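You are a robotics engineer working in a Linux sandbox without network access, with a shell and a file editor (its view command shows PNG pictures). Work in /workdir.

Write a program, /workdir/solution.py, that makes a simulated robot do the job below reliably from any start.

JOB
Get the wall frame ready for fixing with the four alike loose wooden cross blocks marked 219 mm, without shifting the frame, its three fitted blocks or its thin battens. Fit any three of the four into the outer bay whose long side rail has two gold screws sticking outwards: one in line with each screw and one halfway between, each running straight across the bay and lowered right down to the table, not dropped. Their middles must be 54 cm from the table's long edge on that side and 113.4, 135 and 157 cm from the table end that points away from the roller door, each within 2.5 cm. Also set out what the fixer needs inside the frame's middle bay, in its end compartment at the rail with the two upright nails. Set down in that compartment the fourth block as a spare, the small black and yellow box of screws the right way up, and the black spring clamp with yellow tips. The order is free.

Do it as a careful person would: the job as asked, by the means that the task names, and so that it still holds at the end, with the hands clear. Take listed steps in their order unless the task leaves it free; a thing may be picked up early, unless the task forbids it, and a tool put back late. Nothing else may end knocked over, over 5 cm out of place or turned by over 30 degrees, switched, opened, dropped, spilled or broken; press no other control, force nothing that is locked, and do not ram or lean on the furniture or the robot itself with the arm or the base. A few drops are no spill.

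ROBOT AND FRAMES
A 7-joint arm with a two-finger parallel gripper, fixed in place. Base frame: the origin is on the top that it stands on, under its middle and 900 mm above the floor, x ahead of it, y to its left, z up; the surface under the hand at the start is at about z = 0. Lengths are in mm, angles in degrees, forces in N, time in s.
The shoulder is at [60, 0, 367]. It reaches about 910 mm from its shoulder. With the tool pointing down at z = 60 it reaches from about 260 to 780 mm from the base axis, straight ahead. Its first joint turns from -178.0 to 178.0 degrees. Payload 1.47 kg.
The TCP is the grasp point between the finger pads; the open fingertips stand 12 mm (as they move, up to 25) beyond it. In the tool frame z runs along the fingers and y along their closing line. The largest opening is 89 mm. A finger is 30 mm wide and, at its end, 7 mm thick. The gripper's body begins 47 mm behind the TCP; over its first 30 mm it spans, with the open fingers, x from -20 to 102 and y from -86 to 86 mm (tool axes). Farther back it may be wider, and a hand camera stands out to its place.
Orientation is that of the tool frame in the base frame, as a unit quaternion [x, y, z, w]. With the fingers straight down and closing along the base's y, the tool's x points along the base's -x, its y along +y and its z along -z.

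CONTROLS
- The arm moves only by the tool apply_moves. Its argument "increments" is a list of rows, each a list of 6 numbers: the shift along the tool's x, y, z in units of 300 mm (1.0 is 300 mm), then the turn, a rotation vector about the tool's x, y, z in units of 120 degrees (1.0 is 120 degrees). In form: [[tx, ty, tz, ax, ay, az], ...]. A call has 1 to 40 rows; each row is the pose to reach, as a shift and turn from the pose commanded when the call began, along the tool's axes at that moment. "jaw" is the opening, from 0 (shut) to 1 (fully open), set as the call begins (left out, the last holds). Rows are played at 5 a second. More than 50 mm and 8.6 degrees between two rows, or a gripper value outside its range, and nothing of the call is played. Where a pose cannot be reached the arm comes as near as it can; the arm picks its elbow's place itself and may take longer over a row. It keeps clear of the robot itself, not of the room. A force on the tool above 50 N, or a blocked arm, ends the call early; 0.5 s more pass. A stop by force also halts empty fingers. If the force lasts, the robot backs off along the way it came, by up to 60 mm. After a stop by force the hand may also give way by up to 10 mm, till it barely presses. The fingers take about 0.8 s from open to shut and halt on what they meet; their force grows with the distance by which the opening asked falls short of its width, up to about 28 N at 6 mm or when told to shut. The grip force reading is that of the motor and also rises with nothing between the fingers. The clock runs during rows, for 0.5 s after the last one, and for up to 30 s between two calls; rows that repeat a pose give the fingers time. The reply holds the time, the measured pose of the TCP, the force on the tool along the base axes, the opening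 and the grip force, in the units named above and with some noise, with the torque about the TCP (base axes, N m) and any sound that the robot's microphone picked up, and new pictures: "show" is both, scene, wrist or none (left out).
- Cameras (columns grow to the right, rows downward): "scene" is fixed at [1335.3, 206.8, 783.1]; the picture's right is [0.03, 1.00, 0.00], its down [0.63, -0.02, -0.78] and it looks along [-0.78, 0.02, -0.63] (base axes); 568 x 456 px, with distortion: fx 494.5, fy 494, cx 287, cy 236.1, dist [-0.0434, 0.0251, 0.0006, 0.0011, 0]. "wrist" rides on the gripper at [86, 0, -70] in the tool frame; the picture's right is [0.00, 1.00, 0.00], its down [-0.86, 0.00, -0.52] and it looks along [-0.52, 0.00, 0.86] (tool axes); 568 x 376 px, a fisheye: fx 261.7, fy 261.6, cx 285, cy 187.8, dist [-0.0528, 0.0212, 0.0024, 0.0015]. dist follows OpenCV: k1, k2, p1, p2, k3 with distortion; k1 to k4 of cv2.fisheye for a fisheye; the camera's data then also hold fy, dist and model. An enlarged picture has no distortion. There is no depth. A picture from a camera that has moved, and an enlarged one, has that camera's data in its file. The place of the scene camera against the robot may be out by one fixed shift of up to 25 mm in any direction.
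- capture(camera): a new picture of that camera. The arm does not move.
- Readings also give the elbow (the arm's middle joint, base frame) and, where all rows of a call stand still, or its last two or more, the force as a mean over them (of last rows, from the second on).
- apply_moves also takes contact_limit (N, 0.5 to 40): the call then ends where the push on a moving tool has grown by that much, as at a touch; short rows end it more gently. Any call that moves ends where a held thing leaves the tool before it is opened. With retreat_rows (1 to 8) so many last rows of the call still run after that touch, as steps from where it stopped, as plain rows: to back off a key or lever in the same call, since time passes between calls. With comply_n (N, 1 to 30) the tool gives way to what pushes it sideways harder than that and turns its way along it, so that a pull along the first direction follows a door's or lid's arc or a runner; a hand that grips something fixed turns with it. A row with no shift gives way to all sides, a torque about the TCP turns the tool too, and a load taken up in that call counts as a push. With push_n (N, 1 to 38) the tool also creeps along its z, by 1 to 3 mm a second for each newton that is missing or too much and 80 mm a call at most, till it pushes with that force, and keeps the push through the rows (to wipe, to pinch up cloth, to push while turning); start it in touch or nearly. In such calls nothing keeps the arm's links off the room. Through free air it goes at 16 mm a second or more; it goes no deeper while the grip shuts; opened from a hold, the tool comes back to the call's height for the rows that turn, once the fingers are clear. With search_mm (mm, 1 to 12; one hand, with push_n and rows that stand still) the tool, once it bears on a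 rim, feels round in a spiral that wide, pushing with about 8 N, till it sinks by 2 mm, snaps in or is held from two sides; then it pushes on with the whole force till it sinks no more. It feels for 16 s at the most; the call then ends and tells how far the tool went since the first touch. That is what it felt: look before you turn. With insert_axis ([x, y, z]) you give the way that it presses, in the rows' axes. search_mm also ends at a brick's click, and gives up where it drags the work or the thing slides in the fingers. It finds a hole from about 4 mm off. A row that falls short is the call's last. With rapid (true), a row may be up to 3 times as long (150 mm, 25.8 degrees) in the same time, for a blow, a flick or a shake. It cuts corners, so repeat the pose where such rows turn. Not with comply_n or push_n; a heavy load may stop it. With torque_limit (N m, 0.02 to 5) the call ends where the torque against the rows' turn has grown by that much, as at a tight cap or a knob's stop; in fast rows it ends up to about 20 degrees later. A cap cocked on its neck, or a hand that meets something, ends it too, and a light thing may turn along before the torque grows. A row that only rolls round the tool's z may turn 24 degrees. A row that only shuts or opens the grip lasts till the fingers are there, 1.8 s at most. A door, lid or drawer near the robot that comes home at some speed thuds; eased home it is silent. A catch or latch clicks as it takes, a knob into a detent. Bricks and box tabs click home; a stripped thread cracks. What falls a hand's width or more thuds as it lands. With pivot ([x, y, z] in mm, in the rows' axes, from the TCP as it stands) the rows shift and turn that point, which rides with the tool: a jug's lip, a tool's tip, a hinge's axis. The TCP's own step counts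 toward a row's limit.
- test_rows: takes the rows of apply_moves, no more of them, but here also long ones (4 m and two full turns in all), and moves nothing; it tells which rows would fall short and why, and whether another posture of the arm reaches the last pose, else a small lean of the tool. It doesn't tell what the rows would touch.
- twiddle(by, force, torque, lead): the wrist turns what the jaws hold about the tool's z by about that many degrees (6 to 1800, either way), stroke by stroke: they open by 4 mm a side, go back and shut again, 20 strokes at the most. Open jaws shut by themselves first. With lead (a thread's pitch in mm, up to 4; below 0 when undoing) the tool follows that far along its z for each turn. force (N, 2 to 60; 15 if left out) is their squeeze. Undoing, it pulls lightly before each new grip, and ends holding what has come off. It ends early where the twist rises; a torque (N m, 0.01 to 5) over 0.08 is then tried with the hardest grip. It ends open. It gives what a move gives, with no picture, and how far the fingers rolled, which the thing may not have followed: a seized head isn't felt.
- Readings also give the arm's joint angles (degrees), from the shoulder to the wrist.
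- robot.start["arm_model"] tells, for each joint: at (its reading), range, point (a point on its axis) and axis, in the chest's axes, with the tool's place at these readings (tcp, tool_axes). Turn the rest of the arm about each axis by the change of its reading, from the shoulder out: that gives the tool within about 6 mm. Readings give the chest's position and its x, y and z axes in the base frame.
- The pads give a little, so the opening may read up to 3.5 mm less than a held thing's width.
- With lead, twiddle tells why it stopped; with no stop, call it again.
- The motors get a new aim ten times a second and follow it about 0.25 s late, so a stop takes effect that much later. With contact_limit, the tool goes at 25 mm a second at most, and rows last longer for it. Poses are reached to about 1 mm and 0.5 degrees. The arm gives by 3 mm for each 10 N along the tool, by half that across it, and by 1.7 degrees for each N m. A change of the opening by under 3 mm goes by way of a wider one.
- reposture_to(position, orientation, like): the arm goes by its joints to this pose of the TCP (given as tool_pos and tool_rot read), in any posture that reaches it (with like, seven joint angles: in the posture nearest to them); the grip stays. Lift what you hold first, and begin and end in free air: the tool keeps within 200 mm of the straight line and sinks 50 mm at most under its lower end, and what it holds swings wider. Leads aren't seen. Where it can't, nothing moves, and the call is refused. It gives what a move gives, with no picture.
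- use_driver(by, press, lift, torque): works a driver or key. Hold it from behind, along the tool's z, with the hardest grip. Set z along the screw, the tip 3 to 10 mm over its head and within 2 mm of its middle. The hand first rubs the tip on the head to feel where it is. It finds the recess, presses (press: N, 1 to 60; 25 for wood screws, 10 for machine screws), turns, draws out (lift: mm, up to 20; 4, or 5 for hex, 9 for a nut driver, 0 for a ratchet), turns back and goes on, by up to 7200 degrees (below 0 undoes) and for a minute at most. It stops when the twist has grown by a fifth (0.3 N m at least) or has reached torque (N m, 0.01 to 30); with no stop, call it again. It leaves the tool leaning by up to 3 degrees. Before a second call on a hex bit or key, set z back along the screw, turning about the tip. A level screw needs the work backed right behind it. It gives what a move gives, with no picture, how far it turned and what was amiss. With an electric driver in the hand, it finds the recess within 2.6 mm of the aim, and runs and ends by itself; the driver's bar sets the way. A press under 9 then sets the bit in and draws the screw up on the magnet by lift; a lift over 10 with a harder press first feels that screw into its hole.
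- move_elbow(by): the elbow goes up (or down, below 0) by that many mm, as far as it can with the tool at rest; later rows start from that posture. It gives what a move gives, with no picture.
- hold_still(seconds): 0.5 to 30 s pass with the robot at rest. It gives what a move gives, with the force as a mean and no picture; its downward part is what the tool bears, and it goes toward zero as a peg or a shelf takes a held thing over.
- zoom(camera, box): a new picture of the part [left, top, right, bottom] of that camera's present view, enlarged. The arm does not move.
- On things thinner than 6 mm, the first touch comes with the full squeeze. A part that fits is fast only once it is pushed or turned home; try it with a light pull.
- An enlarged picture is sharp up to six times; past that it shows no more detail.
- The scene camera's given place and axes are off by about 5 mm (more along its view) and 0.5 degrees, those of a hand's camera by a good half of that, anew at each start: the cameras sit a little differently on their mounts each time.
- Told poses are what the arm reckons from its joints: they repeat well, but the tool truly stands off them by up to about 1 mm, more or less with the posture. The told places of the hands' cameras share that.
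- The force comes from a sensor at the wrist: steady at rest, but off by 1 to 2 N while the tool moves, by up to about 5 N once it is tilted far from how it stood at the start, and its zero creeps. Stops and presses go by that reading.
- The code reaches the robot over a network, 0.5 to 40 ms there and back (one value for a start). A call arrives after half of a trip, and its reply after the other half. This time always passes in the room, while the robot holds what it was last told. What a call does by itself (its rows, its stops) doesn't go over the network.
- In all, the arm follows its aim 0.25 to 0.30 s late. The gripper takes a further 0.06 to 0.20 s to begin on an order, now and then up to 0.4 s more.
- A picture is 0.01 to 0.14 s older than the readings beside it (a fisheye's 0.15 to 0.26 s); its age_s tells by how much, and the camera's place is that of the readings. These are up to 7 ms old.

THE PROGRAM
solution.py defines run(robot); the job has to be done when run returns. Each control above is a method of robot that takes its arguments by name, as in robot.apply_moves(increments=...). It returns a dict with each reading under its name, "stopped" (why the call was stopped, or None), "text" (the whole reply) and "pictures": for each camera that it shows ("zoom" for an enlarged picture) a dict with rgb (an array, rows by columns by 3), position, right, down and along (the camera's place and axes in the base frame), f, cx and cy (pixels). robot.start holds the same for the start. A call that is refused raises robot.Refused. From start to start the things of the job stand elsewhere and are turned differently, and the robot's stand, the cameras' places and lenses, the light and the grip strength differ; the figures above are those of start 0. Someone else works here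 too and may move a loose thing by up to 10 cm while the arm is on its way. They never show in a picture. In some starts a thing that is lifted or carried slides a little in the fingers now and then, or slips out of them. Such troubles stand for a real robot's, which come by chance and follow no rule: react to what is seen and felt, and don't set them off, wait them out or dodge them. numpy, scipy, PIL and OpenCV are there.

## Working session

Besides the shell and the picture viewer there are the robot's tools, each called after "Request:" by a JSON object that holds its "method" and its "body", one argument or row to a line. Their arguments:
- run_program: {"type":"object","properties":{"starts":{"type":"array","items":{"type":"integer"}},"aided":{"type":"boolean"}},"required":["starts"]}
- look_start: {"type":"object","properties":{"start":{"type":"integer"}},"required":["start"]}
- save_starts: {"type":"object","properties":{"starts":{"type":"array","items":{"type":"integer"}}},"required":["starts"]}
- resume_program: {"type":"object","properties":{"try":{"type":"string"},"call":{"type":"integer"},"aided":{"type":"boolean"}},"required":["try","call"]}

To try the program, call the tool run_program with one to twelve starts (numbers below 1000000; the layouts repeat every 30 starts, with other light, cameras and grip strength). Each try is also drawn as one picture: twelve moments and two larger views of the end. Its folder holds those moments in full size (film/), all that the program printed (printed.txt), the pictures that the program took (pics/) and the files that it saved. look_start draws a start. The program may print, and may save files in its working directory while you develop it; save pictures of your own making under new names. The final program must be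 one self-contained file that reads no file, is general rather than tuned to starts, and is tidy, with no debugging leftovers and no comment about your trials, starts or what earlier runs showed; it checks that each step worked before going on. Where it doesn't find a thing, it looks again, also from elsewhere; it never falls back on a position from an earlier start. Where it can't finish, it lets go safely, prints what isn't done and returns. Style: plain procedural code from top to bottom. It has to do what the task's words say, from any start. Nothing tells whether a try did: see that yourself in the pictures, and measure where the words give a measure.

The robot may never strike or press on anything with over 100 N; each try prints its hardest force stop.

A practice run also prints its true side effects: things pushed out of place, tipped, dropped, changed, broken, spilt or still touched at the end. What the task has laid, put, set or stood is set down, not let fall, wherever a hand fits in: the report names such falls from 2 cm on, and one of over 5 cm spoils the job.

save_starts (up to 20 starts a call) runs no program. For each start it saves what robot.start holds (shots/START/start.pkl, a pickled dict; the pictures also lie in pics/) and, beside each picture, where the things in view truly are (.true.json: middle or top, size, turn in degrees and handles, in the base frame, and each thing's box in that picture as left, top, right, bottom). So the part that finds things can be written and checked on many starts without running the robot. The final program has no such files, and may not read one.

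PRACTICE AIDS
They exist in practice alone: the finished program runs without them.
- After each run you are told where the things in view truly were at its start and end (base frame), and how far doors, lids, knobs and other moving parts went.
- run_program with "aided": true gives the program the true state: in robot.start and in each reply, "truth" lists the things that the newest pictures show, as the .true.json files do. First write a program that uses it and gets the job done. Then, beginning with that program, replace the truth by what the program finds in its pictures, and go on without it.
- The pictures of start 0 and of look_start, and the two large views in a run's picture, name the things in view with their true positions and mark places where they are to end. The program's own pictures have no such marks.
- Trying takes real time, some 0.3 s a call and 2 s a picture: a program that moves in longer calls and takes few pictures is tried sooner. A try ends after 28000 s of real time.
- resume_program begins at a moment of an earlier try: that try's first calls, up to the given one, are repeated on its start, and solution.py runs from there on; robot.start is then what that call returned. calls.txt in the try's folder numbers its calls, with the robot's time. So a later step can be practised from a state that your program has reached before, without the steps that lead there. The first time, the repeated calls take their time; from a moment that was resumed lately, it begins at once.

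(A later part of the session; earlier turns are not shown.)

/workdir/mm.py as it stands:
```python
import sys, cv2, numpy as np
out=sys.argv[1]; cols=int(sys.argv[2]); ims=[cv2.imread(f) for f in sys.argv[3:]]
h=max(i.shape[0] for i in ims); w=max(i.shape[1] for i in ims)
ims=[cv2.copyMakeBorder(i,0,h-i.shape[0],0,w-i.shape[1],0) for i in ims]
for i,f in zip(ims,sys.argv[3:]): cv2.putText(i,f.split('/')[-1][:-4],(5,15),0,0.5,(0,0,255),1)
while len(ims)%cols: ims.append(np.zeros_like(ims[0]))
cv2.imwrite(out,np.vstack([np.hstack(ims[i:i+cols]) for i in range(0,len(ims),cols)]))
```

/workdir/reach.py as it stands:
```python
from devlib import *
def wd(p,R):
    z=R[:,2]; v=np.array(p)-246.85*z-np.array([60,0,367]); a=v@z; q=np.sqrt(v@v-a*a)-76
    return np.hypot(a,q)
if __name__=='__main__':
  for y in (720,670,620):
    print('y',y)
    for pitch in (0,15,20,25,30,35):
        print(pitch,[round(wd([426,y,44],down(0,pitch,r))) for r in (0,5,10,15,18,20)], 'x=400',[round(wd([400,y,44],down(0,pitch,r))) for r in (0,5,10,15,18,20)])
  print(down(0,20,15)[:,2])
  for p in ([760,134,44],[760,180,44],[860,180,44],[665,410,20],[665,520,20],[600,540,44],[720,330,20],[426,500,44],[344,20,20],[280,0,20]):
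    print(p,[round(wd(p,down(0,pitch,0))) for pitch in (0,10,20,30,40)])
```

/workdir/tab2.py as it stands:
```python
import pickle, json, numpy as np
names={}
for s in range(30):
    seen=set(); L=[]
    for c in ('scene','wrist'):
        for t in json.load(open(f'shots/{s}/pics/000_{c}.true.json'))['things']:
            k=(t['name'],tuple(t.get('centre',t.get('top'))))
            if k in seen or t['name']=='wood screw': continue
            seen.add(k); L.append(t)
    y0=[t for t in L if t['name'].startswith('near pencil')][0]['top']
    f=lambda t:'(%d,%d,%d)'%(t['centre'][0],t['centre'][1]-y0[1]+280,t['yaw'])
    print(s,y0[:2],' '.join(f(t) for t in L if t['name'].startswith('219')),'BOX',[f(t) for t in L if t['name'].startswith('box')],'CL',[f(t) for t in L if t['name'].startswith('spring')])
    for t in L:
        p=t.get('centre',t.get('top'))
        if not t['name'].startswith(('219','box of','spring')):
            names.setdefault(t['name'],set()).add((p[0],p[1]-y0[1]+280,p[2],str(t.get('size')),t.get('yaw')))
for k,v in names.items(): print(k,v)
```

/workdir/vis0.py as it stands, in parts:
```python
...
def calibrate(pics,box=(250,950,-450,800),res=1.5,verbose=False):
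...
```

Request:
{"method": "run_program", "body": {
  "starts": [1,4,6,7,10,13,19,21,23,24,25,27]
}}

```text
start 1: the program ran to its end; ended at 24 s after 21 calls; force stops 0; side effects: none; picture: runs/007_start1/film.png
truly, at the start (base frame, mm): 219 mm wooden cross block middle [721.0, 100.0, 22.0], turned 0.0 degrees; far pencil-marked block position top [426.0, 670.0, 0.0], turned 0.0 degrees; 219 mm wooden cross block middle [553.0, -45.0, 22.0], turned 0.0 degrees; middle pencil-marked block position top [426.0, 450.0, 0.0], turned 0.0 degrees; 219 mm wooden cross block middle [639.0, -79.0, 22.0], turned 0.0 degrees; near pencil-marked block position top [426.0, 230.0, 0.0], turned 0.0 degrees; 219 mm wooden cross block middle [682.0, -187.0, 22.0], turned 144.0 degrees; middle frame bay top [665.0, 360.0, 0.0], turned 0.0 degrees; box of short wood screws middle [396.0, -258.0, 26.0], turned -50.0 degrees; spring clamp middle [375.0, -56.0, 12.0], turned -66.0 degrees; misplaced screw middle [410.0, 185.0, 64.0], turned 90.0 degrees; near started screw middle [282.0, 230.0, 26.0], slid to 4.0 (shut 0.0, open 47.0); right case latch middle [135.0, 326.0, 79.0], turned to 0.0 degrees (shut 0.0, open 80.0); wood screw middle [254.0, 17.0, 7.0], turned 101.0 degrees; wood screw middle [216.0, 23.0, 7.0], turned -56.0 degrees; wood screw middle [254.0, -32.0, 7.0], turned -70.0 degrees
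truly, at the end (base frame, mm): 219 mm wooden cross block middle [721.0, 100.0, 22.0], turned 0.0 degrees; far pencil-marked block position top [426.0, 670.0, 0.0], turned 0.0 degrees; 219 mm wooden cross block middle [553.0, -45.0, 22.0], turned 0.0 degrees; middle pencil-marked block position top [426.0, 450.0, 0.0], turned 0.0 degrees; 219 mm wooden cross block middle [639.0, -79.0, 22.0], turned 0.0 degrees; near pencil-marked block position top [426.0, 230.0, 0.0], turned 0.0 degrees; 219 mm wooden cross block middle [682.0, -187.0, 22.0], turned 144.0 degrees; middle frame bay top [665.0, 360.0, 0.0], turned 0.0 degrees; box of short wood screws middle [396.0, -258.0, 26.0], turned -50.0 degrees; spring clamp middle [375.0, -56.0, 12.0], turned -66.0 degrees; tool case lid middle [37.0, 448.0, 111.0], turned to -0.0 degrees (shut 0.0, open 115.0); right case latch middle [135.0, 326.0, 79.0], turned to 0.0 degrees (shut 0.0, open 80.0); tool case middle [36.0, 440.0, 36.0], turned -9.0 degrees; far started screw middle [282.0, 670.0, 26.0], slid to 4.0 (shut 0.0, open 47.0); near started screw middle [282.0, 230.0, 26.0], slid to 4.0 (shut 0.0, open 47.0); carpenter's pencil middle [35.0, 605.0, 4.0], turned -8.0 degrees
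truly, parts that move: near started screw slides from 0 (shut) to 47 (open) mm: 4 at the start, 4 to 4 on the way, 4 at the end; right case latch turns from 0 (shut) to 80 (open) degrees: 0 at the start, 0 to 0 on the way, 0 at the end; left proud nail slides from 0 (shut) to 22 (open) mm: 0 at the start, 0 to 0 on the way, 0 at the end; right proud nail slides from 0 (shut) to 22 (open) mm: 0 at the start, 0 to 0 on the way, 0 at the end; far started screw slides from 0 (shut) to 47 (open) mm: 4 at the start, 4 to 4 on the way, 4 at the end; tool case lid turns from 0 (shut) to 115 (open) degrees: -0 at the start, -0 to -0 on the way, -0 at the end; left case latch turns from 0 (shut) to 80 (open) degrees: 0 at the start, 0 to 0 on the way, 0 at the end

start 4: the program ran to its end; ended at 24 s after 21 calls; force stops 0; side effects: none; picture: runs/007_start4/film.png
truly, at the start (base frame, mm): 219 mm wooden cross block middle [744.0, 44.0, 22.0], turned 0.0 degrees; far pencil-marked block position top [426.0, 670.0, 0.0], turned 0.0 degrees; 219 mm wooden cross block middle [610.0, -26.0, 22.0], turned 0.0 degrees; middle pencil-marked block position top [426.0, 450.0, 0.0], turned 0.0 degrees; 219 mm wooden cross block middle [469.0, -147.0, 22.0], turned 0.0 degrees; near pencil-marked block position top [426.0, 230.0, 0.0], turned 0.0 degrees; 219 mm wooden cross block middle [669.0, -168.0, 22.0], turned 62.0 degrees; middle frame bay top [665.0, 360.0, 0.0], turned 0.0 degrees; box of short wood screws middle [405.0, -249.0, 26.0], turned 131.0 degrees; spring clamp middle [387.0, -20.0, 12.0], turned -33.0 degrees; right case latch middle [135.0, 326.0, 79.0], turned to 0.0 degrees (shut 0.0, open 80.0); near started screw middle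 [282.0, 230.0, 26.0], slid to 4.0 (shut 0.0, open 47.0); misplaced screw middle [410.0, 185.0, 64.0], turned 90.0 degrees; tool case lid middle [37.0, 448.0, 111.0], turned to -0.0 degrees (shut 0.0, open 115.0); wood screw middle [216.0, 23.0, 7.0], turned -56.0 degrees; wood screw middle [254.0, 17.0, 7.0], turned 101.0 degrees
truly, at the end (base frame, mm): 219 mm wooden cross block middle [744.0, 44.0, 22.0], turned 0.0 degrees; far pencil-marked block position top [426.0, 670.0, 0.0], turned 0.0 degrees; 219 mm wooden cross block middle [610.0, -26.0, 22.0], turned 0.0 degrees; middle pencil-marked block position top [426.0, 450.0, 0.0], turned 0.0 degrees; 219 mm wooden cross block middle [469.0, -147.0, 22.0], turned 0.0 degrees; near pencil-marked block position top [426.0, 230.0, 0.0], turned 0.0 degrees; 219 mm wooden cross block middle [669.0, -168.0, 22.0], turned 62.0 degrees; middle frame bay top [665.0, 360.0, 0.0], turned 0.0 degrees; box of short wood screws middle [405.0, -249.0, 26.0], turned 131.0 degrees; spring clamp middle [387.0, -20.0, 12.0], turned -33.0 degrees; tool case lid middle [37.0, 448.0, 111.0], turned to -0.0 degrees (shut 0.0, open 115.0); right case latch middle [135.0, 326.0, 79.0], turned to 0.0 degrees (shut 0.0, open 80.0); tool case middle [36.0, 440.0, 36.0], turned -9.0 degrees; far started screw middle [282.0, 670.0, 26.0], slid to 4.0 (shut 0.0, open 47.0); near started screw middle [282.0, 230.0, 26.0], slid to 4.0 (shut 0.0, open 47.0); carpenter's pencil middle [35.0, 605.0, 4.0], turned -8.0 degrees
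truly, parts that move: right case latch turns from 0 (shut) to 80 (open) degrees: 0 at the start, 0 to 0 on the way, 0 at the end; near started screw slides from 0 (shut) to 47 (open) mm: 4 at the start, 4 to 4 on the way, 4 at the end; tool case lid turns from 0 (shut) to 115 (open) degrees: -0 at the start, -0 to -0 on the way, -0 at the end; left proud nail slides from 0 (shut) to 22 (open) mm: 0 at the start, 0 to 0 on the way, 0 at the end; right proud nail slides from 0 (shut) to 22 (open) mm: 0 at the start, 0 to 0 on the way, 0 at the end; left case latch turns from 0 (shut) to 80 (open) degrees: 0 at the start, 0 to 0 on the way, 0 at the end; far started screw slides from 0 (shut) to 47 (open) mm: 4 at the start, 4 to 4 on the way, 4 at the end

start 6: the program ran to its end; ended at 24 s after 21 calls; force stops 0; side effects: none; picture: runs/007_start6/film.png
truly, at the start (base frame, mm): 219 mm wooden cross block middle [709.0, 80.0, 22.0], turned 0.0 degrees; far pencil-marked block position top [426.0, 620.0, 0.0], turned 0.0 degrees; 219 mm wooden cross block middle [629.0, -109.0, 22.0], turned 0.0 degrees; middle pencil-marked block position top [426.0, 400.0, 0.0], turned 0.0 degrees; 219 mm wooden cross block middle [620.0, -180.0, 22.0], turned 0.0 degrees; near pencil-marked block position top [426.0, 180.0, 0.0], turned 0.0 degrees; 219 mm wooden cross block middle [661.0, -285.0, 22.0], turned -42.0 degrees; middle frame bay top [665.0, 310.0, 0.0], turned 0.0 degrees; box of short wood screws middle [420.0, -310.0, 26.0], turned 0.0 degrees; spring clamp middle [395.0, -162.0, 12.0], turned -70.0 degrees; misplaced screw middle [410.0, 135.0, 64.0], turned 90.0 degrees; near started screw middle [282.0, 180.0, 26.0], slid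 to 4.0 (shut 0.0, open 47.0); right case latch middle [135.0, 276.0, 79.0], turned to 0.0 degrees (shut 0.0, open 80.0); wood screw middle [254.0, -33.0, 7.0], turned 101.0 degrees; wood screw middle [216.0, -27.0, 7.0], turned -56.0 degrees
truly, at the end (base frame, mm): 219 mm wooden cross block middle [709.0, 80.0, 22.0], turned 0.0 degrees; far pencil-marked block position top [426.0, 620.0, 0.0], turned 0.0 degrees; 219 mm wooden cross block middle [629.0, -109.0, 22.0], turned 0.0 degrees; middle pencil-marked block position top [426.0, 400.0, 0.0], turned 0.0 degrees; 219 mm wooden cross block middle [620.0, -180.0, 22.0], turned 0.0 degrees; near pencil-marked block position top [426.0, 180.0, 0.0], turned 0.0 degrees; 219 mm wooden cross block middle [661.0, -285.0, 22.0], turned -42.0 degrees; middle frame bay top [665.0, 310.0, 0.0], turned 0.0 degrees; box of short wood screws middle [420.0, -310.0, 26.0], turned 0.0 degrees; spring clamp middle [395.0, -162.0, 12.0], turned -70.0 degrees; tool case lid middle [37.0, 398.0, 111.0], turned to -0.0 degrees (shut 0.0, open 115.0); right case latch middle [135.0, 276.0, 79.0], turned to 0.0 degrees (shut 0.0, open 80.0); far started screw middle [282.0, 620.0, 26.0], slid to 4.0 (shut 0.0, open 47.0); tool case middle [36.0, 390.0, 36.0], turned -9.0 degrees; carpenter's pencil middle [35.0, 555.0, 4.0], turned -8.0 degrees; tool case handle middle [20.0, 286.0, 23.0], turned to -0.0 degrees (shut 0.0, open 95.0)
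truly, parts that move: near started screw slides from 0 (shut) to 47 (open) mm: 4 at the start, 4 to 4 on the way, 4 at the end; right case latch turns from 0 (shut) to 80 (open) degrees: 0 at the start, 0 to 0 on the way, 0 at the end; left proud nail slides from 0 (shut) to 22 (open) mm: 0 at the start, 0 to 0 on the way, 0 at the end; right proud nail slides from 0 (shut) to 22 (open) mm: 0 at the start, 0 to 0 on the way, 0 at the end; tool case lid turns from 0 (shut) to 115 (open) degrees: -0 at the start, -0 to -0 on the way, -0 at the end; tool case handle turns from 0 (shut) to 95 (open) degrees: -0 at the start, -0 to -0 on the way, -0 at the end; left case latch turns from 0 (shut) to 80 (open) degrees: 0 at the start, 0 to 0 on the way, 0 at the end; far started screw slides from 0 (shut) to 47 (open) mm: 4 at the start, 4 to 4 on the way, 4 at the end

start 7: the program ran to its end; ended at 24 s after 21 calls; force stops 0; side effects: none; picture: runs/007_start7/film.png
truly, at the start (base frame, mm): 219 mm wooden cross block middle [757.0, 79.0, 22.0], turned 0.0 degrees; far pencil-marked block position top [426.0, 670.0, 0.0], turned 0.0 degrees; 219 mm wooden cross block middle [605.0, -55.0, 22.0], turned 0.0 degrees; middle pencil-marked block position top [426.0, 450.0, 0.0], turned 0.0 degrees; 219 mm wooden cross block middle [697.0, -91.0, 22.0], turned 0.0 degrees; near pencil-marked block position top [426.0, 230.0, 0.0], turned 0.0 degrees; 219 mm wooden cross block middle [633.0, -240.0, 22.0], turned -25.0 degrees; middle frame bay top [665.0, 360.0, 0.0], turned 0.0 degrees; box of short wood screws middle [420.0, -260.0, 26.0], turned 0.0 degrees; spring clamp middle [380.0, -45.0, 12.0], turned -152.0 degrees; right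 case latch middle [135.0, 326.0, 79.0], turned to 0.0 degrees (shut 0.0, open 80.0); tool case lid middle [37.0, 448.0, 111.0], turned to -0.0 degrees (shut 0.0, open 115.0); near started screw middle [282.0, 230.0, 26.0], slid to 4.0 (shut 0.0, open 47.0); tool case middle [36.0, 440.0, 36.0], turned -9.0 degrees; tool case handle middle [20.0, 336.0, 23.0], turned to -0.0 degrees (shut 0.0, open 95.0); far started screw middle [282.0, 670.0, 26.0], slid to 4.0 (shut 0.0, open 47.0)
truly, at the end (base frame, mm): 219 mm wooden cross block middle [757.0, 79.0, 22.0], turned 0.0 degrees; far pencil-marked block position top [426.0, 670.0, 0.0], turned 0.0 degrees; 219 mm wooden cross block middle [605.0, -55.0, 22.0], turned 0.0 degrees; middle pencil-marked block position top [426.0, 450.0, 0.0], turned 0.0 degrees; 219 mm wooden cross block middle [697.0, -91.0, 22.0], turned 0.0 degrees; near pencil-marked block position top [426.0, 230.0, 0.0], turned 0.0 degrees; 219 mm wooden cross block middle [633.0, -240.0, 22.0], turned -25.0 degrees; middle frame bay top [665.0, 360.0, 0.0], turned 0.0 degrees; box of short wood screws middle [420.0, -260.0, 26.0], turned 0.0 degrees; spring clamp middle [380.0, -45.0, 12.0], turned -152.0 degrees; tool case lid middle [37.0, 448.0, 111.0], turned to -0.0 degrees (shut 0.0, open 115.0); right case latch middle [135.0, 326.0, 79.0], turned to 0.0 degrees (shut 0.0, open 80.0); tool case middle [36.0, 440.0, 36.0], turned -9.0 degrees; far started screw middle [282.0, 670.0, 26.0], slid to 4.0 (shut 0.0, open 47.0); near started screw middle [282.0, 230.0, 26.0], slid to 4.0 (shut 0.0, open 47.0); carpenter's pencil middle [35.0, 605.0, 4.0], turned -8.0 degrees
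truly, parts that move: right case latch turns from 0 (shut) to 80 (open) degrees: 0 at the start, 0 to 0 on the way, 0 at the end; tool case lid turns from 0 (shut) to 115 (open) degrees: -0 at the start, -0 to -0 on the way, -0 at the end; near started screw slides from 0 (shut) to 47 (open) mm: 4 at the start, 4 to 4 on the way, 4 at the end; tool case handle turns from 0 (shut) to 95 (open) degrees: -0 at the start, -0 to -0 on the way, -0 at the end; far started screw slides from 0 (shut) to 47 (open) mm: 4 at the start, 4 to 4 on the way, 4 at the end; left proud nail slides from 0 (shut) to 22 (open) mm: 0 at the start, 0 to 0 on the way, 0 at the end; right proud nail slides from 0 (shut) to 22 (open) mm: 0 at the start, 0 to 0 on the way, 0 at the end

start 10: the program ran to its end; ended at 23 s after 21 calls; force stops 0; side effects: none; picture: runs/007_start10/film.png
truly, at the start (base frame, mm): 219 mm wooden cross block middle [686.0, 144.0, 22.0], turned 0.0 degrees; far pencil-marked block position top [426.0, 720.0, 0.0], turned 0.0 degrees; 219 mm wooden cross block middle [621.0, -49.0, 22.0], turned 0.0 degrees; middle pencil-marked block position top [426.0, 500.0, 0.0], turned 0.0 degrees; 219 mm wooden cross block middle [630.0, -93.0, 22.0], turned 0.0 degrees; near pencil-marked block position top [426.0, 280.0, 0.0], turned 0.0 degrees; 219 mm wooden cross block middle [656.0, -136.0, 22.0], turned 175.0 degrees; middle frame bay top [665.0, 410.0, 0.0], turned 0.0 degrees; box of short wood screws middle [412.0, -211.0, 26.0], turned 103.0 degrees; spring clamp middle [384.0, 2.0, 12.0], turned -107.0 degrees; glue bottle cap middle [220.0, -470.0, 164.0], turned -80.0 degrees; sanding block middle [215.0, -270.0, 15.0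], turned 85.0 degrees; wood screw middle [254.0, 18.0, 7.0], turned -70.0 degrees
truly, at the end (base frame, mm): 219 mm wooden cross block middle [686.0, 144.0, 22.0], turned 0.0 degrees; far pencil-marked block position top [426.0, 720.0, 0.0], turned 0.0 degrees; 219 mm wooden cross block middle [621.0, -49.0, 22.0], turned 0.0 degrees; middle pencil-marked block position top [426.0, 500.0, 0.0], turned 0.0 degrees; 219 mm wooden cross block middle [630.0, -93.0, 22.0], turned 0.0 degrees; near pencil-marked block position top [426.0, 280.0, 0.0], turned 0.0 degrees; 219 mm wooden cross block middle [656.0, -136.0, 22.0], turned 175.0 degrees; middle frame bay top [665.0, 410.0, 0.0], turned 0.0 degrees; box of short wood screws middle [412.0, -211.0, 26.0], turned 103.0 degrees; spring clamp middle [384.0, 2.0, 12.0], turned -107.0 degrees; right case latch middle [135.0, 376.0, 79.0], turned to 0.0 degrees (shut 0.0, open 80.0); tool case lid middle [37.0, 498.0, 111.0], turned to -0.0 degrees (shut 0.0, open 115.0); near started screw middle [282.0, 280.0, 26.0], slid to 4.0 (shut 0.0, open 47.0); tool case middle [36.0, 490.0, 36.0], turned -9.0 degrees; misplaced screw middle [410.0, 235.0, 64.0], turned 90.0 degrees; far started screw middle [282.0, 720.0, 26.0], slid to 4.0 (shut 0.0, open 47.0)
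truly, parts that move: left proud nail slides from 0 (shut) to 22 (open) mm: 0 at the start, 0 to 0 on the way, 0 at the end; right proud nail slides from 0 (shut) to 22 (open) mm: 0 at the start, 0 to 0 on the way, 0 at the end; right case latch turns from 0 (shut) to 80 (open) degrees: 0 at the start, 0 to 0 on the way, 0 at the end; tool case lid turns from 0 (shut) to 115 (open) degrees: -0 at the start, -0 to -0 on the way, -0 at the end; left case latch turns from 0 (shut) to 80 (open) degrees: 0 at the start, 0 to 0 on the way, 0 at the end; near started screw slides from 0 (shut) to 47 (open) mm: 4 at the start, 4 to 4 on the way, 4 at the end; far started screw slides from 0 (shut) to 47 (open) mm: 4 at the start, 4 to 4 on the way, 4 at the end

start 13: the program ran to its end; ended at 23 s after 21 calls; force stops 0; side effects: none; picture: runs/007_start13/film.png
truly, at the start (base frame, mm): 219 mm wooden cross block middle [609.0, 54.0, 22.0], turned 0.0 degrees; far pencil-marked block position top [426.0, 670.0, 0.0], turned 0.0 degrees; 219 mm wooden cross block middle [565.0, -36.0, 22.0], turned 0.0 degrees; middle pencil-marked block position top [426.0, 450.0, 0.0], turned 0.0 degrees; 219 mm wooden cross block middle [445.0, -155.0, 22.0], turned 0.0 degrees; near pencil-marked block position top [426.0, 230.0, 0.0], turned 0.0 degrees; 219 mm wooden cross block middle [589.0, -243.0, 22.0], turned -155.0 degrees; middle frame bay top [665.0, 360.0, 0.0], turned 0.0 degrees; box of short wood screws middle [401.0, -266.0, 26.0], turned -34.0 degrees; spring clamp middle [378.0, -49.0, 12.0], turned 90.0 degrees; right case latch middle [135.0, 326.0, 79.0], turned to 0.0 degrees (shut 0.0, open 80.0); tool case lid middle [37.0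, 448.0, 111.0], turned to -0.0 degrees (shut 0.0, open 115.0); near started screw middle [282.0, 230.0, 26.0], slid to 4.0 (shut 0.0, open 47.0); tool case middle [36.0, 440.0, 36.0], turned -9.0 degrees; tool case handle middle [20.0, 336.0, 23.0], turned to -0.0 degrees (shut 0.0, open 95.0); far started screw middle [282.0, 670.0, 26.0], slid to 4.0 (shut 0.0, open 47.0)
truly, at the end (base frame, mm): 219 mm wooden cross block middle [609.0, 54.0, 22.0], turned 0.0 degrees; far pencil-marked block position top [426.0, 670.0, 0.0], turned 0.0 degrees; 219 mm wooden cross block middle [565.0, -36.0, 22.0], turned 0.0 degrees; middle pencil-marked block position top [426.0, 450.0, 0.0], turned 0.0 degrees; 219 mm wooden cross block middle [445.0, -155.0, 22.0], turned 0.0 degrees; near pencil-marked block position top [426.0, 230.0, 0.0], turned 0.0 degrees; 219 mm wooden cross block middle [589.0, -243.0, 22.0], turned -155.0 degrees; middle frame bay top [665.0, 360.0, 0.0], turned 0.0 degrees; box of short wood screws middle [401.0, -266.0, 26.0], turned -34.0 degrees; spring clamp middle [378.0, -49.0, 12.0], turned 90.0 degrees; tool case lid middle [37.0, 448.0, 111.0], turned to -0.0 degrees (shut 0.0, open 115.0); right case latch middle [135.0, 326.0, 79.0], turned to 0.0 degrees (shut 0.0, open 80.0); tool case middle [36.0, 440.0, 36.0], turned -9.0 degrees; near started screw middle [282.0, 230.0, 26.0], slid to 4.0 (shut 0.0, open 47.0); far started screw middle [282.0, 670.0, 26.0], slid to 4.0 (shut 0.0, open 47.0); tool case handle middle [20.0, 336.0, 23.0], turned to -0.0 degrees (shut 0.0, open 95.0)
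truly, parts that move: right case latch turns from 0 (shut) to 80 (open) degrees: 0 at the start, 0 to 0 on the way, 0 at the end; tool case lid turns from 0 (shut) to 115 (open) degrees: -0 at the start, -0 to -0 on the way, -0 at the end; near started screw slides from 0 (shut) to 47 (open) mm: 4 at the start, 4 to 4 on the way, 4 at the end; tool case handle turns from 0 (shut) to 95 (open) degrees: -0 at the start, -0 to -0 on the way, -0 at the end; far started screw slides from 0 (shut) to 47 (open) mm: 4 at the start, 4 to 4 on the way, 4 at the end; left proud nail slides from 0 (shut) to 22 (open) mm: 0 at the start, 0 to 0 on the way, 0 at the end; right proud nail slides from 0 (shut) to 22 (open) mm: 0 at the start, 0 to 0 on the way, 0 at the end

start 19: the program ran to its end; ended at 23 s after 21 calls; force stops 0; side effects: none; picture: runs/007_start19/film.png
truly, at the start (base frame, mm): 219 mm wooden cross block middle [726.0, 69.0, 22.0], turned 0.0 degrees; far pencil-marked block position top [426.0, 670.0, 0.0], turned 0.0 degrees; 219 mm wooden cross block middle [621.0, -21.0, 22.0], turned 0.0 degrees; middle pencil-marked block position top [426.0, 450.0, 0.0], turned 0.0 degrees; 219 mm wooden cross block middle [630.0, -81.0, 22.0], turned 0.0 degrees; near pencil-marked block position top [426.0, 230.0, 0.0], turned 0.0 degrees; 219 mm wooden cross block middle [661.0, -189.0, 22.0], turned -179.0 degrees; middle frame bay top [665.0, 360.0, 0.0], turned 0.0 degrees; box of short wood screws middle [428.0, -248.0, 26.0], turned -119.0 degrees; spring clamp middle [371.0, -43.0, 12.0], turned -137.0 degrees; sanding block middle [215.0, -320.0, 15.0], turned 85.0 degrees; wood screw middle [254.0, -32.0, 7.0], turned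 -70.0 degrees; glue bottle cap middle [220.0, -520.0, 164.0], turned -80.0 degrees; wood screw middle [218.0, -32.0, 7.0], turned -56.0 degrees; wood screw middle [204.0, -41.0, 7.0], turned 114.0 degrees; wood screw middle [254.0, 17.0, 7.0], turned 101.0 degrees
truly, at the end (base frame, mm): 219 mm wooden cross block middle [726.0, 69.0, 22.0], turned 0.0 degrees; far pencil-marked block position top [426.0, 670.0, 0.0], turned 0.0 degrees; 219 mm wooden cross block middle [621.0, -21.0, 22.0], turned 0.0 degrees; middle pencil-marked block position top [426.0, 450.0, 0.0], turned 0.0 degrees; 219 mm wooden cross block middle [630.0, -81.0, 22.0], turned 0.0 degrees; near pencil-marked block position top [426.0, 230.0, 0.0], turned 0.0 degrees; 219 mm wooden cross block middle [661.0, -189.0, 22.0], turned -179.0 degrees; middle frame bay top [665.0, 360.0, 0.0], turned 0.0 degrees; box of short wood screws middle [428.0, -248.0, 26.0], turned -119.0 degrees; spring clamp middle [371.0, -43.0, 12.0], turned -137.0 degrees; tool case lid middle [37.0, 448.0, 111.0], turned to -0.0 degrees (shut 0.0, open 115.0); right case latch middle [135.0, 326.0, 79.0], turned to 0.0 degrees (shut 0.0, open 80.0); tool case middle [36.0, 440.0, 36.0], turned -9.0 degrees; far started screw middle [282.0, 670.0, 26.0], slid to 4.0 (shut 0.0, open 47.0); near started screw middle [282.0, 230.0, 26.0], slid to 4.0 (shut 0.0, open 47.0); tool case handle middle [20.0, 336.0, 23.0], turned to -0.0 degrees (shut 0.0, open 95.0)
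truly, parts that move: left proud nail slides from 0 (shut) to 22 (open) mm: 0 at the start, 0 to 0 on the way, 0 at the end; right proud nail slides from 0 (shut) to 22 (open) mm: 0 at the start, 0 to 0 on the way, 0 at the end; right case latch turns from 0 (shut) to 80 (open) degrees: 0 at the start, 0 to 0 on the way, 0 at the end; tool case lid turns from 0 (shut) to 115 (open) degrees: -0 at the start, -0 to -0 on the way, -0 at the end; tool case handle turns from 0 (shut) to 95 (open) degrees: -0 at the start, -0 to -0 on the way, -0 at the end; left case latch turns from 0 (shut) to 80 (open) degrees: 0 at the start, 0 to 0 on the way, 0 at the end; far started screw slides from 0 (shut) to 47 (open) mm: 4 at the start, 4 to 4 on the way, 4 at the end; near started screw slides from 0 (shut) to 47 (open) mm: 4 at the start, 4 to 4 on the way, 4 at the end

start 21: the program ran to its end; ended at 23 s after 21 calls; force stops 0; side effects: none; picture: runs/007_start21/film.png
truly, at the start (base frame, mm): 219 mm wooden cross block middle [726.0, 71.0, 22.0], turned 0.0 degrees; far pencil-marked block position top [426.0, 670.0, 0.0], turned 0.0 degrees; 219 mm wooden cross block middle [582.0, -99.0, 22.0], turned 0.0 degrees; middle pencil-marked block position top [426.0, 450.0, 0.0], turned 0.0 degrees; 219 mm wooden cross block middle [682.0, -136.0, 22.0], turned 0.0 degrees; near pencil-marked block position top [426.0, 230.0, 0.0], turned 0.0 degrees; 219 mm wooden cross block middle [707.0, -180.0, 22.0], turned 2.0 degrees; middle frame bay top [665.0, 360.0, 0.0], turned 0.0 degrees; box of short wood screws middle [414.0, -252.0, 26.0], turned 100.0 degrees; spring clamp middle [368.0, -67.0, 12.0], turned 66.0 degrees; right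 case latch middle [135.0, 326.0, 79.0], turned to 0.0 degrees (shut 0.0, open 80.0); misplaced screw middle [410.0, 185.0, 64.0], turned 90.0 degrees; near started screw middle [282.0, 230.0, 26.0], slid to 4.0 (shut 0.0, open 47.0); tool case lid middle [37.0, 448.0, 111.0], turned to -0.0 degrees (shut 0.0, open 115.0); tool case handle middle [20.0, 336.0, 23.0], turned to -0.0 degrees (shut 0.0, open 95.0); tool case middle [36.0, 440.0, 36.0], turned -9.0 degrees
truly, at the end (base frame, mm): 219 mm wooden cross block middle [726.0, 71.0, 22.0], turned 0.0 degrees; far pencil-marked block position top [426.0, 670.0, 0.0], turned 0.0 degrees; 219 mm wooden cross block middle [582.0, -99.0, 22.0], turned 0.0 degrees; middle pencil-marked block position top [426.0, 450.0, 0.0], turned 0.0 degrees; 219 mm wooden cross block middle [682.0, -136.0, 22.0], turned 0.0 degrees; near pencil-marked block position top [426.0, 230.0, 0.0], turned 0.0 degrees; 219 mm wooden cross block middle [707.0, -180.0, 22.0], turned 2.0 degrees; middle frame bay top [665.0, 360.0, 0.0], turned 0.0 degrees; box of short wood screws middle [414.0, -252.0, 26.0], turned 100.0 degrees; spring clamp middle [368.0, -67.0, 12.0], turned 66.0 degrees; tool case lid middle [37.0, 448.0, 111.0], turned to -0.0 degrees (shut 0.0, open 115.0); right case latch middle [135.0, 326.0, 79.0], turned to 0.0 degrees (shut 0.0, open 80.0); tool case middle [36.0, 440.0, 36.0], turned -9.0 degrees; near started screw middle [282.0, 230.0, 26.0], slid to 4.0 (shut 0.0, open 47.0); far started screw middle [282.0, 670.0, 26.0], slid to 4.0 (shut 0.0, open 47.0); carpenter's pencil middle [35.0, 605.0, 4.0], turned -8.0 degrees
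truly, parts that move: right case latch turns from 0 (shut) to 80 (open) degrees: 0 at the start, 0 to 0 on the way, 0 at the end; near started screw slides from 0 (shut) to 47 (open) mm: 4 at the start, 4 to 4 on the way, 4 at the end; tool case lid turns from 0 (shut) to 115 (open) degrees: -0 at the start, -0 to -0 on the way, -0 at the end; tool case handle turns from 0 (shut) to 95 (open) degrees: -0 at the start, -0 to -0 on the way, -0 at the end; left proud nail slides from 0 (shut) to 22 (open) mm: 0 at the start, 0 to 0 on the way, 0 at the end; right proud nail slides from 0 (shut) to 22 (open) mm: 0 at the start, 0 to 0 on the way, 0 at the end; left case latch turns from 0 (shut) to 80 (open) degrees: 0 at the start, 0 to 0 on the way, 0 at the end; far started screw slides from 0 (shut) to 47 (open) mm: 4 at the start, 4 to 4 on the way, 4 at the end

start 23: the program ran to its end; ended at 24 s after 21 calls; force stops 0; side effects: none; picture: runs/007_start23/film.png
truly, at the start (base frame, mm): 219 mm wooden cross block middle [702.0, 67.0, 22.0], turned 0.0 degrees; far pencil-marked block position top [426.0, 670.0, 0.0], turned 0.0 degrees; 219 mm wooden cross block middle [543.0, -64.0, 22.0], turned 0.0 degrees; middle pencil-marked block position top [426.0, 450.0, 0.0], turned 0.0 degrees; 219 mm wooden cross block middle [715.0, -111.0, 22.0], turned 0.0 degrees; near pencil-marked block position top [426.0, 230.0, 0.0], turned 0.0 degrees; 219 mm wooden cross block middle [739.0, -215.0, 22.0], turned 152.0 degrees; middle frame bay top [665.0, 360.0, 0.0], turned 0.0 degrees; box of short wood screws middle [432.0, -279.0, 26.0], turned -107.0 degrees; spring clamp middle [379.0, -42.0, 12.0], turned -105.0 degrees;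 left proud nail middle [546.0, 170.0, 105.0], slid to 0.0 (shut 0.0, open 22.0); misplaced screw middle [410.0, 185.0, 64.0], turned 90.0 degrees; wood screw middle [254.0, -32.0, 7.0], turned -70.0 degrees; wood screw middle [254.0, 17.0, 7.0], turned 101.0 degrees; wood screw middle [218.0, -32.0, 7.0], turned -56.0 degrees; wood screw middle [218.0, -11.0, 7.0], turned 135.0 degrees
truly, at the end (base frame, mm): 219 mm wooden cross block middle [702.0, 67.0, 22.0], turned 0.0 degrees; far pencil-marked block position top [426.0, 670.0, 0.0], turned 0.0 degrees; 219 mm wooden cross block middle [543.0, -64.0, 22.0], turned 0.0 degrees; middle pencil-marked block position top [426.0, 450.0, 0.0], turned 0.0 degrees; 219 mm wooden cross block middle [715.0, -111.0, 22.0], turned 0.0 degrees; near pencil-marked block position top [426.0, 230.0, 0.0], turned 0.0 degrees; 219 mm wooden cross block middle [739.0, -215.0, 22.0], turned 152.0 degrees; middle frame bay top [665.0, 360.0, 0.0], turned 0.0 degrees; box of short wood screws middle [432.0, -279.0, 26.0], turned -107.0 degrees; spring clamp middle [379.0, -42.0, 12.0], turned -105.0 degrees; tool case lid middle [37.0, 448.0, 111.0], turned to -0.0 degrees (shut 0.0, open 115.0); right case latch middle [135.0, 326.0, 79.0], turned to 0.0 degrees (shut 0.0, open 80.0); tool case middle [36.0, 440.0, 36.0], turned -9.0 degrees; near started screw middle [282.0, 230.0, 26.0], slid to 4.0 (shut 0.0, open 47.0); far started screw middle [282.0, 670.0, 26.0], slid to 4.0 (shut 0.0, open 47.0); carpenter's pencil middle [35.0, 605.0, 4.0], turned -8.0 degrees
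truly, parts that move: left proud nail slides from 0 (shut) to 22 (open) mm: 0 at the start, 0 to 0 on the way, 0 at the end; right proud nail slides from 0 (shut) to 22 (open) mm: 0 at the start, 0 to 0 on the way, 0 at the end; right case latch turns from 0 (shut) to 80 (open) degrees: 0 at the start, 0 to 0 on the way, 0 at the end; tool case lid turns from 0 (shut) to 115 (open) degrees: -0 at the start, -0 to -0 on the way, -0 at the end; left case latch turns from 0 (shut) to 80 (open) degrees: 0 at the start, 0 to 0 on the way, 0 at the end; near started screw slides from 0 (shut) to 47 (open) mm: 4 at the start, 4 to 4 on the way, 4 at the end; far started screw slides from 0 (shut) to 47 (open) mm: 4 at the start, 4 to 4 on the way, 4 at the end

start 24: the program ran to its end; ended at 24 s after 21 calls; force stops 0; side effects: none; picture: runs/007_start24/film.png
truly, at the start (base frame, mm): 219 mm wooden cross block middle [737.0, 18.0, 22.0], turned 0.0 degrees; far pencil-marked block position top [426.0, 620.0, 0.0], turned 0.0 degrees; 219 mm wooden cross block middle [604.0, -109.0, 22.0], turned 0.0 degrees; middle pencil-marked block position top [426.0, 400.0, 0.0], turned 0.0 degrees; 219 mm wooden cross block middle [469.0, -170.0, 22.0], turned 0.0 degrees; near pencil-marked block position top [426.0, 180.0, 0.0], turned 0.0 degrees; 219 mm wooden cross block middle [646.0, -252.0, 22.0], turned -78.0 degrees; middle frame bay top [665.0, 310.0, 0.0], turned 0.0 degrees; box of short wood screws middle [420.0, -310.0, 26.0], turned 0.0 degrees; spring clamp middle [396.0, -70.0, 12.0], turned -122.0 degrees; near started screw middle [282.0, 180.0, 26.0], slid to 4.0 (shut 0.0, open 47.0); right case latch middle [135.0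, 276.0, 79.0], turned to 0.0 degrees (shut 0.0, open 80.0); wood screw middle [254.0, -33.0, 7.0], turned 101.0 degrees; wood screw middle [216.0, -27.0, 7.0], turned -56.0 degrees; tool case lid middle [37.0, 398.0, 111.0], turned to -0.0 degrees (shut 0.0, open 115.0); wood screw middle [186.0, -43.0, 7.0], turned -131.0 degrees
truly, at the end (base frame, mm): 219 mm wooden cross block middle [737.0, 18.0, 22.0], turned 0.0 degrees; far pencil-marked block position top [426.0, 620.0, 0.0], turned 0.0 degrees; 219 mm wooden cross block middle [604.0, -109.0, 22.0], turned 0.0 degrees; middle pencil-marked block position top [426.0, 400.0, 0.0], turned 0.0 degrees; 219 mm wooden cross block middle [469.0, -170.0, 22.0], turned 0.0 degrees; near pencil-marked block position top [426.0, 180.0, 0.0], turned 0.0 degrees; 219 mm wooden cross block middle [646.0, -252.0, 22.0], turned -78.0 degrees; middle frame bay top [665.0, 310.0, 0.0], turned 0.0 degrees; box of short wood screws middle [420.0, -310.0, 26.0], turned 0.0 degrees; spring clamp middle [396.0, -70.0, 12.0], turned -122.0 degrees; tool case lid middle [37.0, 398.0, 111.0], turned to -0.0 degrees (shut 0.0, open 115.0); right case latch middle [135.0, 276.0, 79.0], turned to 0.0 degrees (shut 0.0, open 80.0); far started screw middle [282.0, 620.0, 26.0], slid to 4.0 (shut 0.0, open 47.0); tool case middle [36.0, 390.0, 36.0], turned -9.0 degrees; carpenter's pencil middle [35.0, 555.0, 4.0], turned -8.0 degrees; near started screw middle [282.0, 180.0, 26.0], slid to 4.0 (shut 0.0, open 47.0)
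truly, parts that move: near started screw slides from 0 (shut) to 47 (open) mm: 4 at the start, 4 to 4 on the way, 4 at the end; right case latch turns from 0 (shut) to 80 (open) degrees: 0 at the start, 0 to 0 on the way, 0 at the end; tool case lid turns from 0 (shut) to 115 (open) degrees: -0 at the start, -0 to -0 on the way, -0 at the end; right proud nail slides from 0 (shut) to 22 (open) mm: 0 at the start, 0 to 0 on the way, 0 at the end; left proud nail slides from 0 (shut) to 22 (open) mm: 0 at the start, 0 to 0 on the way, 0 at the end; left case latch turns from 0 (shut) to 80 (open) degrees: 0 at the start, 0 to 0 on the way, 0 at the end; far started screw slides from 0 (shut) to 47 (open) mm: 4 at the start, 4 to 4 on the way, 4 at the end

start 25: the program ran to its end; ended at 23 s after 21 calls; force stops 0; side effects: none; picture: runs/007_start25/film.png
truly, at the start (base frame, mm): 219 mm wooden cross block middle [584.0, 135.0, 22.0], turned 0.0 degrees; far pencil-marked block position top [426.0, 720.0, 0.0], turned 0.0 degrees; 219 mm wooden cross block middle [565.0, 14.0, 22.0], turned 0.0 degrees; middle pencil-marked block position top [426.0, 500.0, 0.0], turned 0.0 degrees; 219 mm wooden cross block middle [651.0, -91.0, 22.0], turned 0.0 degrees; near pencil-marked block position top [426.0, 280.0, 0.0], turned 0.0 degrees; 219 mm wooden cross block middle [673.0, -160.0, 22.0], turned 178.0 degrees; middle frame bay top [665.0, 410.0, 0.0], turned 0.0 degrees; box of short wood screws middle [396.0, -191.0, 26.0], turned 80.0 degrees; spring clamp middle [369.0, 37.0, 12.0], turned -101.0 degrees; right case latch middle [135.0, 376.0, 79.0], turned to 0.0 degrees (shut 0.0, open 80.0); near started screw middle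 [282.0, 280.0, 26.0], slid to 4.0 (shut 0.0, open 47.0); misplaced screw middle [410.0, 235.0, 64.0], turned 90.0 degrees; tool case lid middle [37.0, 498.0, 111.0], turned to -0.0 degrees (shut 0.0, open 115.0); tool case handle middle [20.0, 386.0, 23.0], turned to -0.0 degrees (shut 0.0, open 95.0); tool case middle [36.0, 490.0, 36.0], turned -9.0 degrees
truly, at the end (base frame, mm): 219 mm wooden cross block middle [584.0, 135.0, 22.0], turned 0.0 degrees; far pencil-marked block position top [426.0, 720.0, 0.0], turned 0.0 degrees; 219 mm wooden cross block middle [565.0, 14.0, 22.0], turned 0.0 degrees; middle pencil-marked block position top [426.0, 500.0, 0.0], turned 0.0 degrees; 219 mm wooden cross block middle [651.0, -91.0, 22.0], turned 0.0 degrees; near pencil-marked block position top [426.0, 280.0, 0.0], turned 0.0 degrees; 219 mm wooden cross block middle [673.0, -160.0, 22.0], turned 178.0 degrees; middle frame bay top [665.0, 410.0, 0.0], turned 0.0 degrees; box of short wood screws middle [396.0, -191.0, 26.0], turned 80.0 degrees; spring clamp middle [369.0, 37.0, 12.0], turned -101.0 degrees; right case latch middle [135.0, 376.0, 79.0], turned to 0.0 degrees (shut 0.0, open 80.0); tool case lid middle [37.0, 498.0, 111.0], turned to -0.0 degrees (shut 0.0, open 115.0); near started screw middle [282.0, 280.0, 26.0], slid to 4.0 (shut 0.0, open 47.0); tool case middle [36.0, 490.0, 36.0], turned -9.0 degrees; misplaced screw middle [410.0, 235.0, 64.0], turned 90.0 degrees; far started screw middle [282.0, 720.0, 26.0], slid to 4.0 (shut 0.0, open 47.0)
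truly, parts that move: right case latch turns from 0 (shut) to 80 (open) degrees: 0 at the start, 0 to 0 on the way, 0 at the end; near started screw slides from 0 (shut) to 47 (open) mm: 4 at the start, 4 to 4 on the way, 4 at the end; tool case lid turns from 0 (shut) to 115 (open) degrees: -0 at the start, -0 to -0 on the way, -0 at the end; tool case handle turns from 0 (shut) to 95 (open) degrees: -0 at the start, -0 to -0 on the way, -0 at the end; left proud nail slides from 0 (shut) to 22 (open) mm: 0 at the start, 0 to 0 on the way, 0 at the end; right proud nail slides from 0 (shut) to 22 (open) mm: 0 at the start, 0 to 0 on the way, 0 at the end; left case latch turns from 0 (shut) to 80 (open) degrees: 0 at the start, 0 to 0 on the way, 0 at the end; far started screw slides from 0 (shut) to 47 (open) mm: 4 at the start, 4 to 4 on the way, 4 at the end

start 27: the program ran to its end; ended at 23 s after 21 calls; force stops 0; side effects: none; picture: runs/007_start27/film.png
truly, at the start (base frame, mm): 219 mm wooden cross block middle [630.0, 161.0, 22.0], turned 0.0 degrees; far pencil-marked block position top [426.0, 720.0, 0.0], turned 0.0 degrees; 219 mm wooden cross block middle [591.0, -52.0, 22.0], turned 0.0 degrees; middle pencil-marked block position top [426.0, 500.0, 0.0], turned 0.0 degrees; 219 mm wooden cross block middle [668.0, -118.0, 22.0], turned 0.0 degrees; near pencil-marked block position top [426.0, 280.0, 0.0], turned 0.0 degrees; 219 mm wooden cross block middle [639.0, -183.0, 22.0], turned -7.0 degrees; middle frame bay top [665.0, 410.0, 0.0], turned 0.0 degrees; box of short wood screws middle [420.0, -210.0, 26.0], turned 0.0 degrees; spring clamp middle [377.0, -91.0, 12.0], turned 170.0 degrees; right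 case latch middle [135.0, 376.0, 79.0], turned to 0.0 degrees (shut 0.0, open 80.0); near started screw middle [282.0, 280.0, 26.0], slid to 4.0 (shut 0.0, open 47.0); tool case lid middle [37.0, 498.0, 111.0], turned to -0.0 degrees (shut 0.0, open 115.0); tool case handle middle [20.0, 386.0, 23.0], turned to -0.0 degrees (shut 0.0, open 95.0); wood screw middle [216.0, 73.0, 7.0], turned -56.0 degrees; wood screw middle [254.0, 67.0, 7.0], turned 101.0 degrees
truly, at the end (base frame, mm): 219 mm wooden cross block middle [630.0, 161.0, 22.0], turned 0.0 degrees; far pencil-marked block position top [426.0, 720.0, 0.0], turned 0.0 degrees; 219 mm wooden cross block middle [591.0, -52.0, 22.0], turned 0.0 degrees; middle pencil-marked block position top [426.0, 500.0, 0.0], turned 0.0 degrees; 219 mm wooden cross block middle [668.0, -118.0, 22.0], turned 0.0 degrees; near pencil-marked block position top [426.0, 280.0, 0.0], turned 0.0 degrees; 219 mm wooden cross block middle [639.0, -183.0, 22.0], turned -7.0 degrees; middle frame bay top [665.0, 410.0, 0.0], turned 0.0 degrees; box of short wood screws middle [420.0, -210.0, 26.0], turned 0.0 degrees; spring clamp middle [377.0, -91.0, 12.0], turned 170.0 degrees; right case latch middle [135.0, 376.0, 79.0], turned to 0.0 degrees (shut 0.0, open 80.0); tool case lid middle [37.0, 498.0, 111.0], turned to -0.0 degrees (shut 0.0, open 115.0); near started screw middle [282.0, 280.0, 26.0], slid to 4.0 (shut 0.0, open 47.0); tool case middle [36.0, 490.0, 36.0], turned -9.0 degrees; misplaced screw middle [410.0, 235.0, 64.0], turned 90.0 degrees; far started screw middle [282.0, 720.0, 26.0], slid to 4.0 (shut 0.0, open 47.0)
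truly, parts that move: right case latch turns from 0 (shut) to 80 (open) degrees: 0 at the start, 0 to 0 on the way, 0 at the end; near started screw slides from 0 (shut) to 47 (open) mm: 4 at the start, 4 to 4 on the way, 4 at the end; tool case lid turns from 0 (shut) to 115 (open) degrees: -0 at the start, -0 to -0 on the way, -0 at the end; tool case handle turns from 0 (shut) to 95 (open) degrees: -0 at the start, -0 to -0 on the way, -0 at the end; left proud nail slides from 0 (shut) to 22 (open) mm: 0 at the start, 0 to 0 on the way, 0 at the end; right proud nail slides from 0 (shut) to 22 (open) mm: 0 at the start, 0 to 0 on the way, 0 at the end; left case latch turns from 0 (shut) to 80 (open) degrees: 0 at the start, 0 to 0 on the way, 0 at the end; far started screw slides from 0 (shut) to 47 (open) mm: 4 at the start, 4 to 4 on the way, 4 at the end
```

```bash
cd /workdir
cat > an4.py <<'E'
from vis0 import *
ims=[]
for s in (1,4,6,7,10,13,19,21,23,24,25,27):
    log=pickle.load(open(f'runs/007_start{s}/log.pkl','rb'))
    pics=[l[3]['wrist'] for l in log if l[0]=='w']
    print(s,end=' '); fix=calibrate(pics,verbose=False); print(fix.round(2), calibrate(pics[:3]).round(2))
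    pickle.dump(fix,open(f'runs/007_start{s}/fix.pkl','wb'))
E
python3 an4.py; P=runs/007_start4/pics; python3 mm.py v/a.png 3 $(ls $P/*wrist.png | tail -6); P=runs/007_start25/pics;  python3 mm.py v/b.png 3 $(ls $P/*zoom.png)
```

```text
1 [-1.48  0.01 -1.03  0.05  0.15  0.25] [-1.34  0.11 -0.66  0.05  0.16  0.2 ]
4 [-0.01  0.08  4.04  0.07 -0.16  0.02] [-0.18  0.15  4.12  0.09 -0.15  0.04]
6 [-0.83  1.56  5.81  0.08  0.06 -0.11] [-0.1   2.06  6.3   0.16  0.   -0.12]
7 [-3.21  3.03 -1.68 -0.3   0.17  0.12] [-3.01  2.8  -0.9  -0.28  0.19  0.12]
10 [ 3.5  -0.53 -0.39  0.13  0.09  0.03] [ 3.46 -0.44 -0.31  0.11  0.11 -0.02]
13 [-0.61  2.38 -1.91 -0.09  0.23 -0.07] [-0.04  2.26 -1.18  0.    0.2  -0.  ]
19 [ 1.04  1.91  0.07 -0.04 -0.22  0.  ] [ 1.08  1.37  0.21 -0.1  -0.2  -0.01]
21 [ 2.16 -0.26  6.7  -0.12  0.12  0.02] [ 2.59  0.32  7.23 -0.03  0.09  0.03]
23 [ 1.12 -2.01  7.84  0.03 -0.08 -0.17] [ 1.27 -1.27  7.74  0.12 -0.09 -0.23]
24 [ 0.29  3.06 -5.03  0.3  -0.08  0.18] [ 0.25  3.07 -4.57  0.36 -0.07  0.25]
25 [2.11 0.91 4.73 0.23 0.16 0.14] [2.11 1.13 4.91 0.26 0.17 0.1 ]
27 [-1.84  3.28  0.82  0.05  0.14 -0.77] [-1.97  3.56  0.7   0.06  0.14 -0.79]
```

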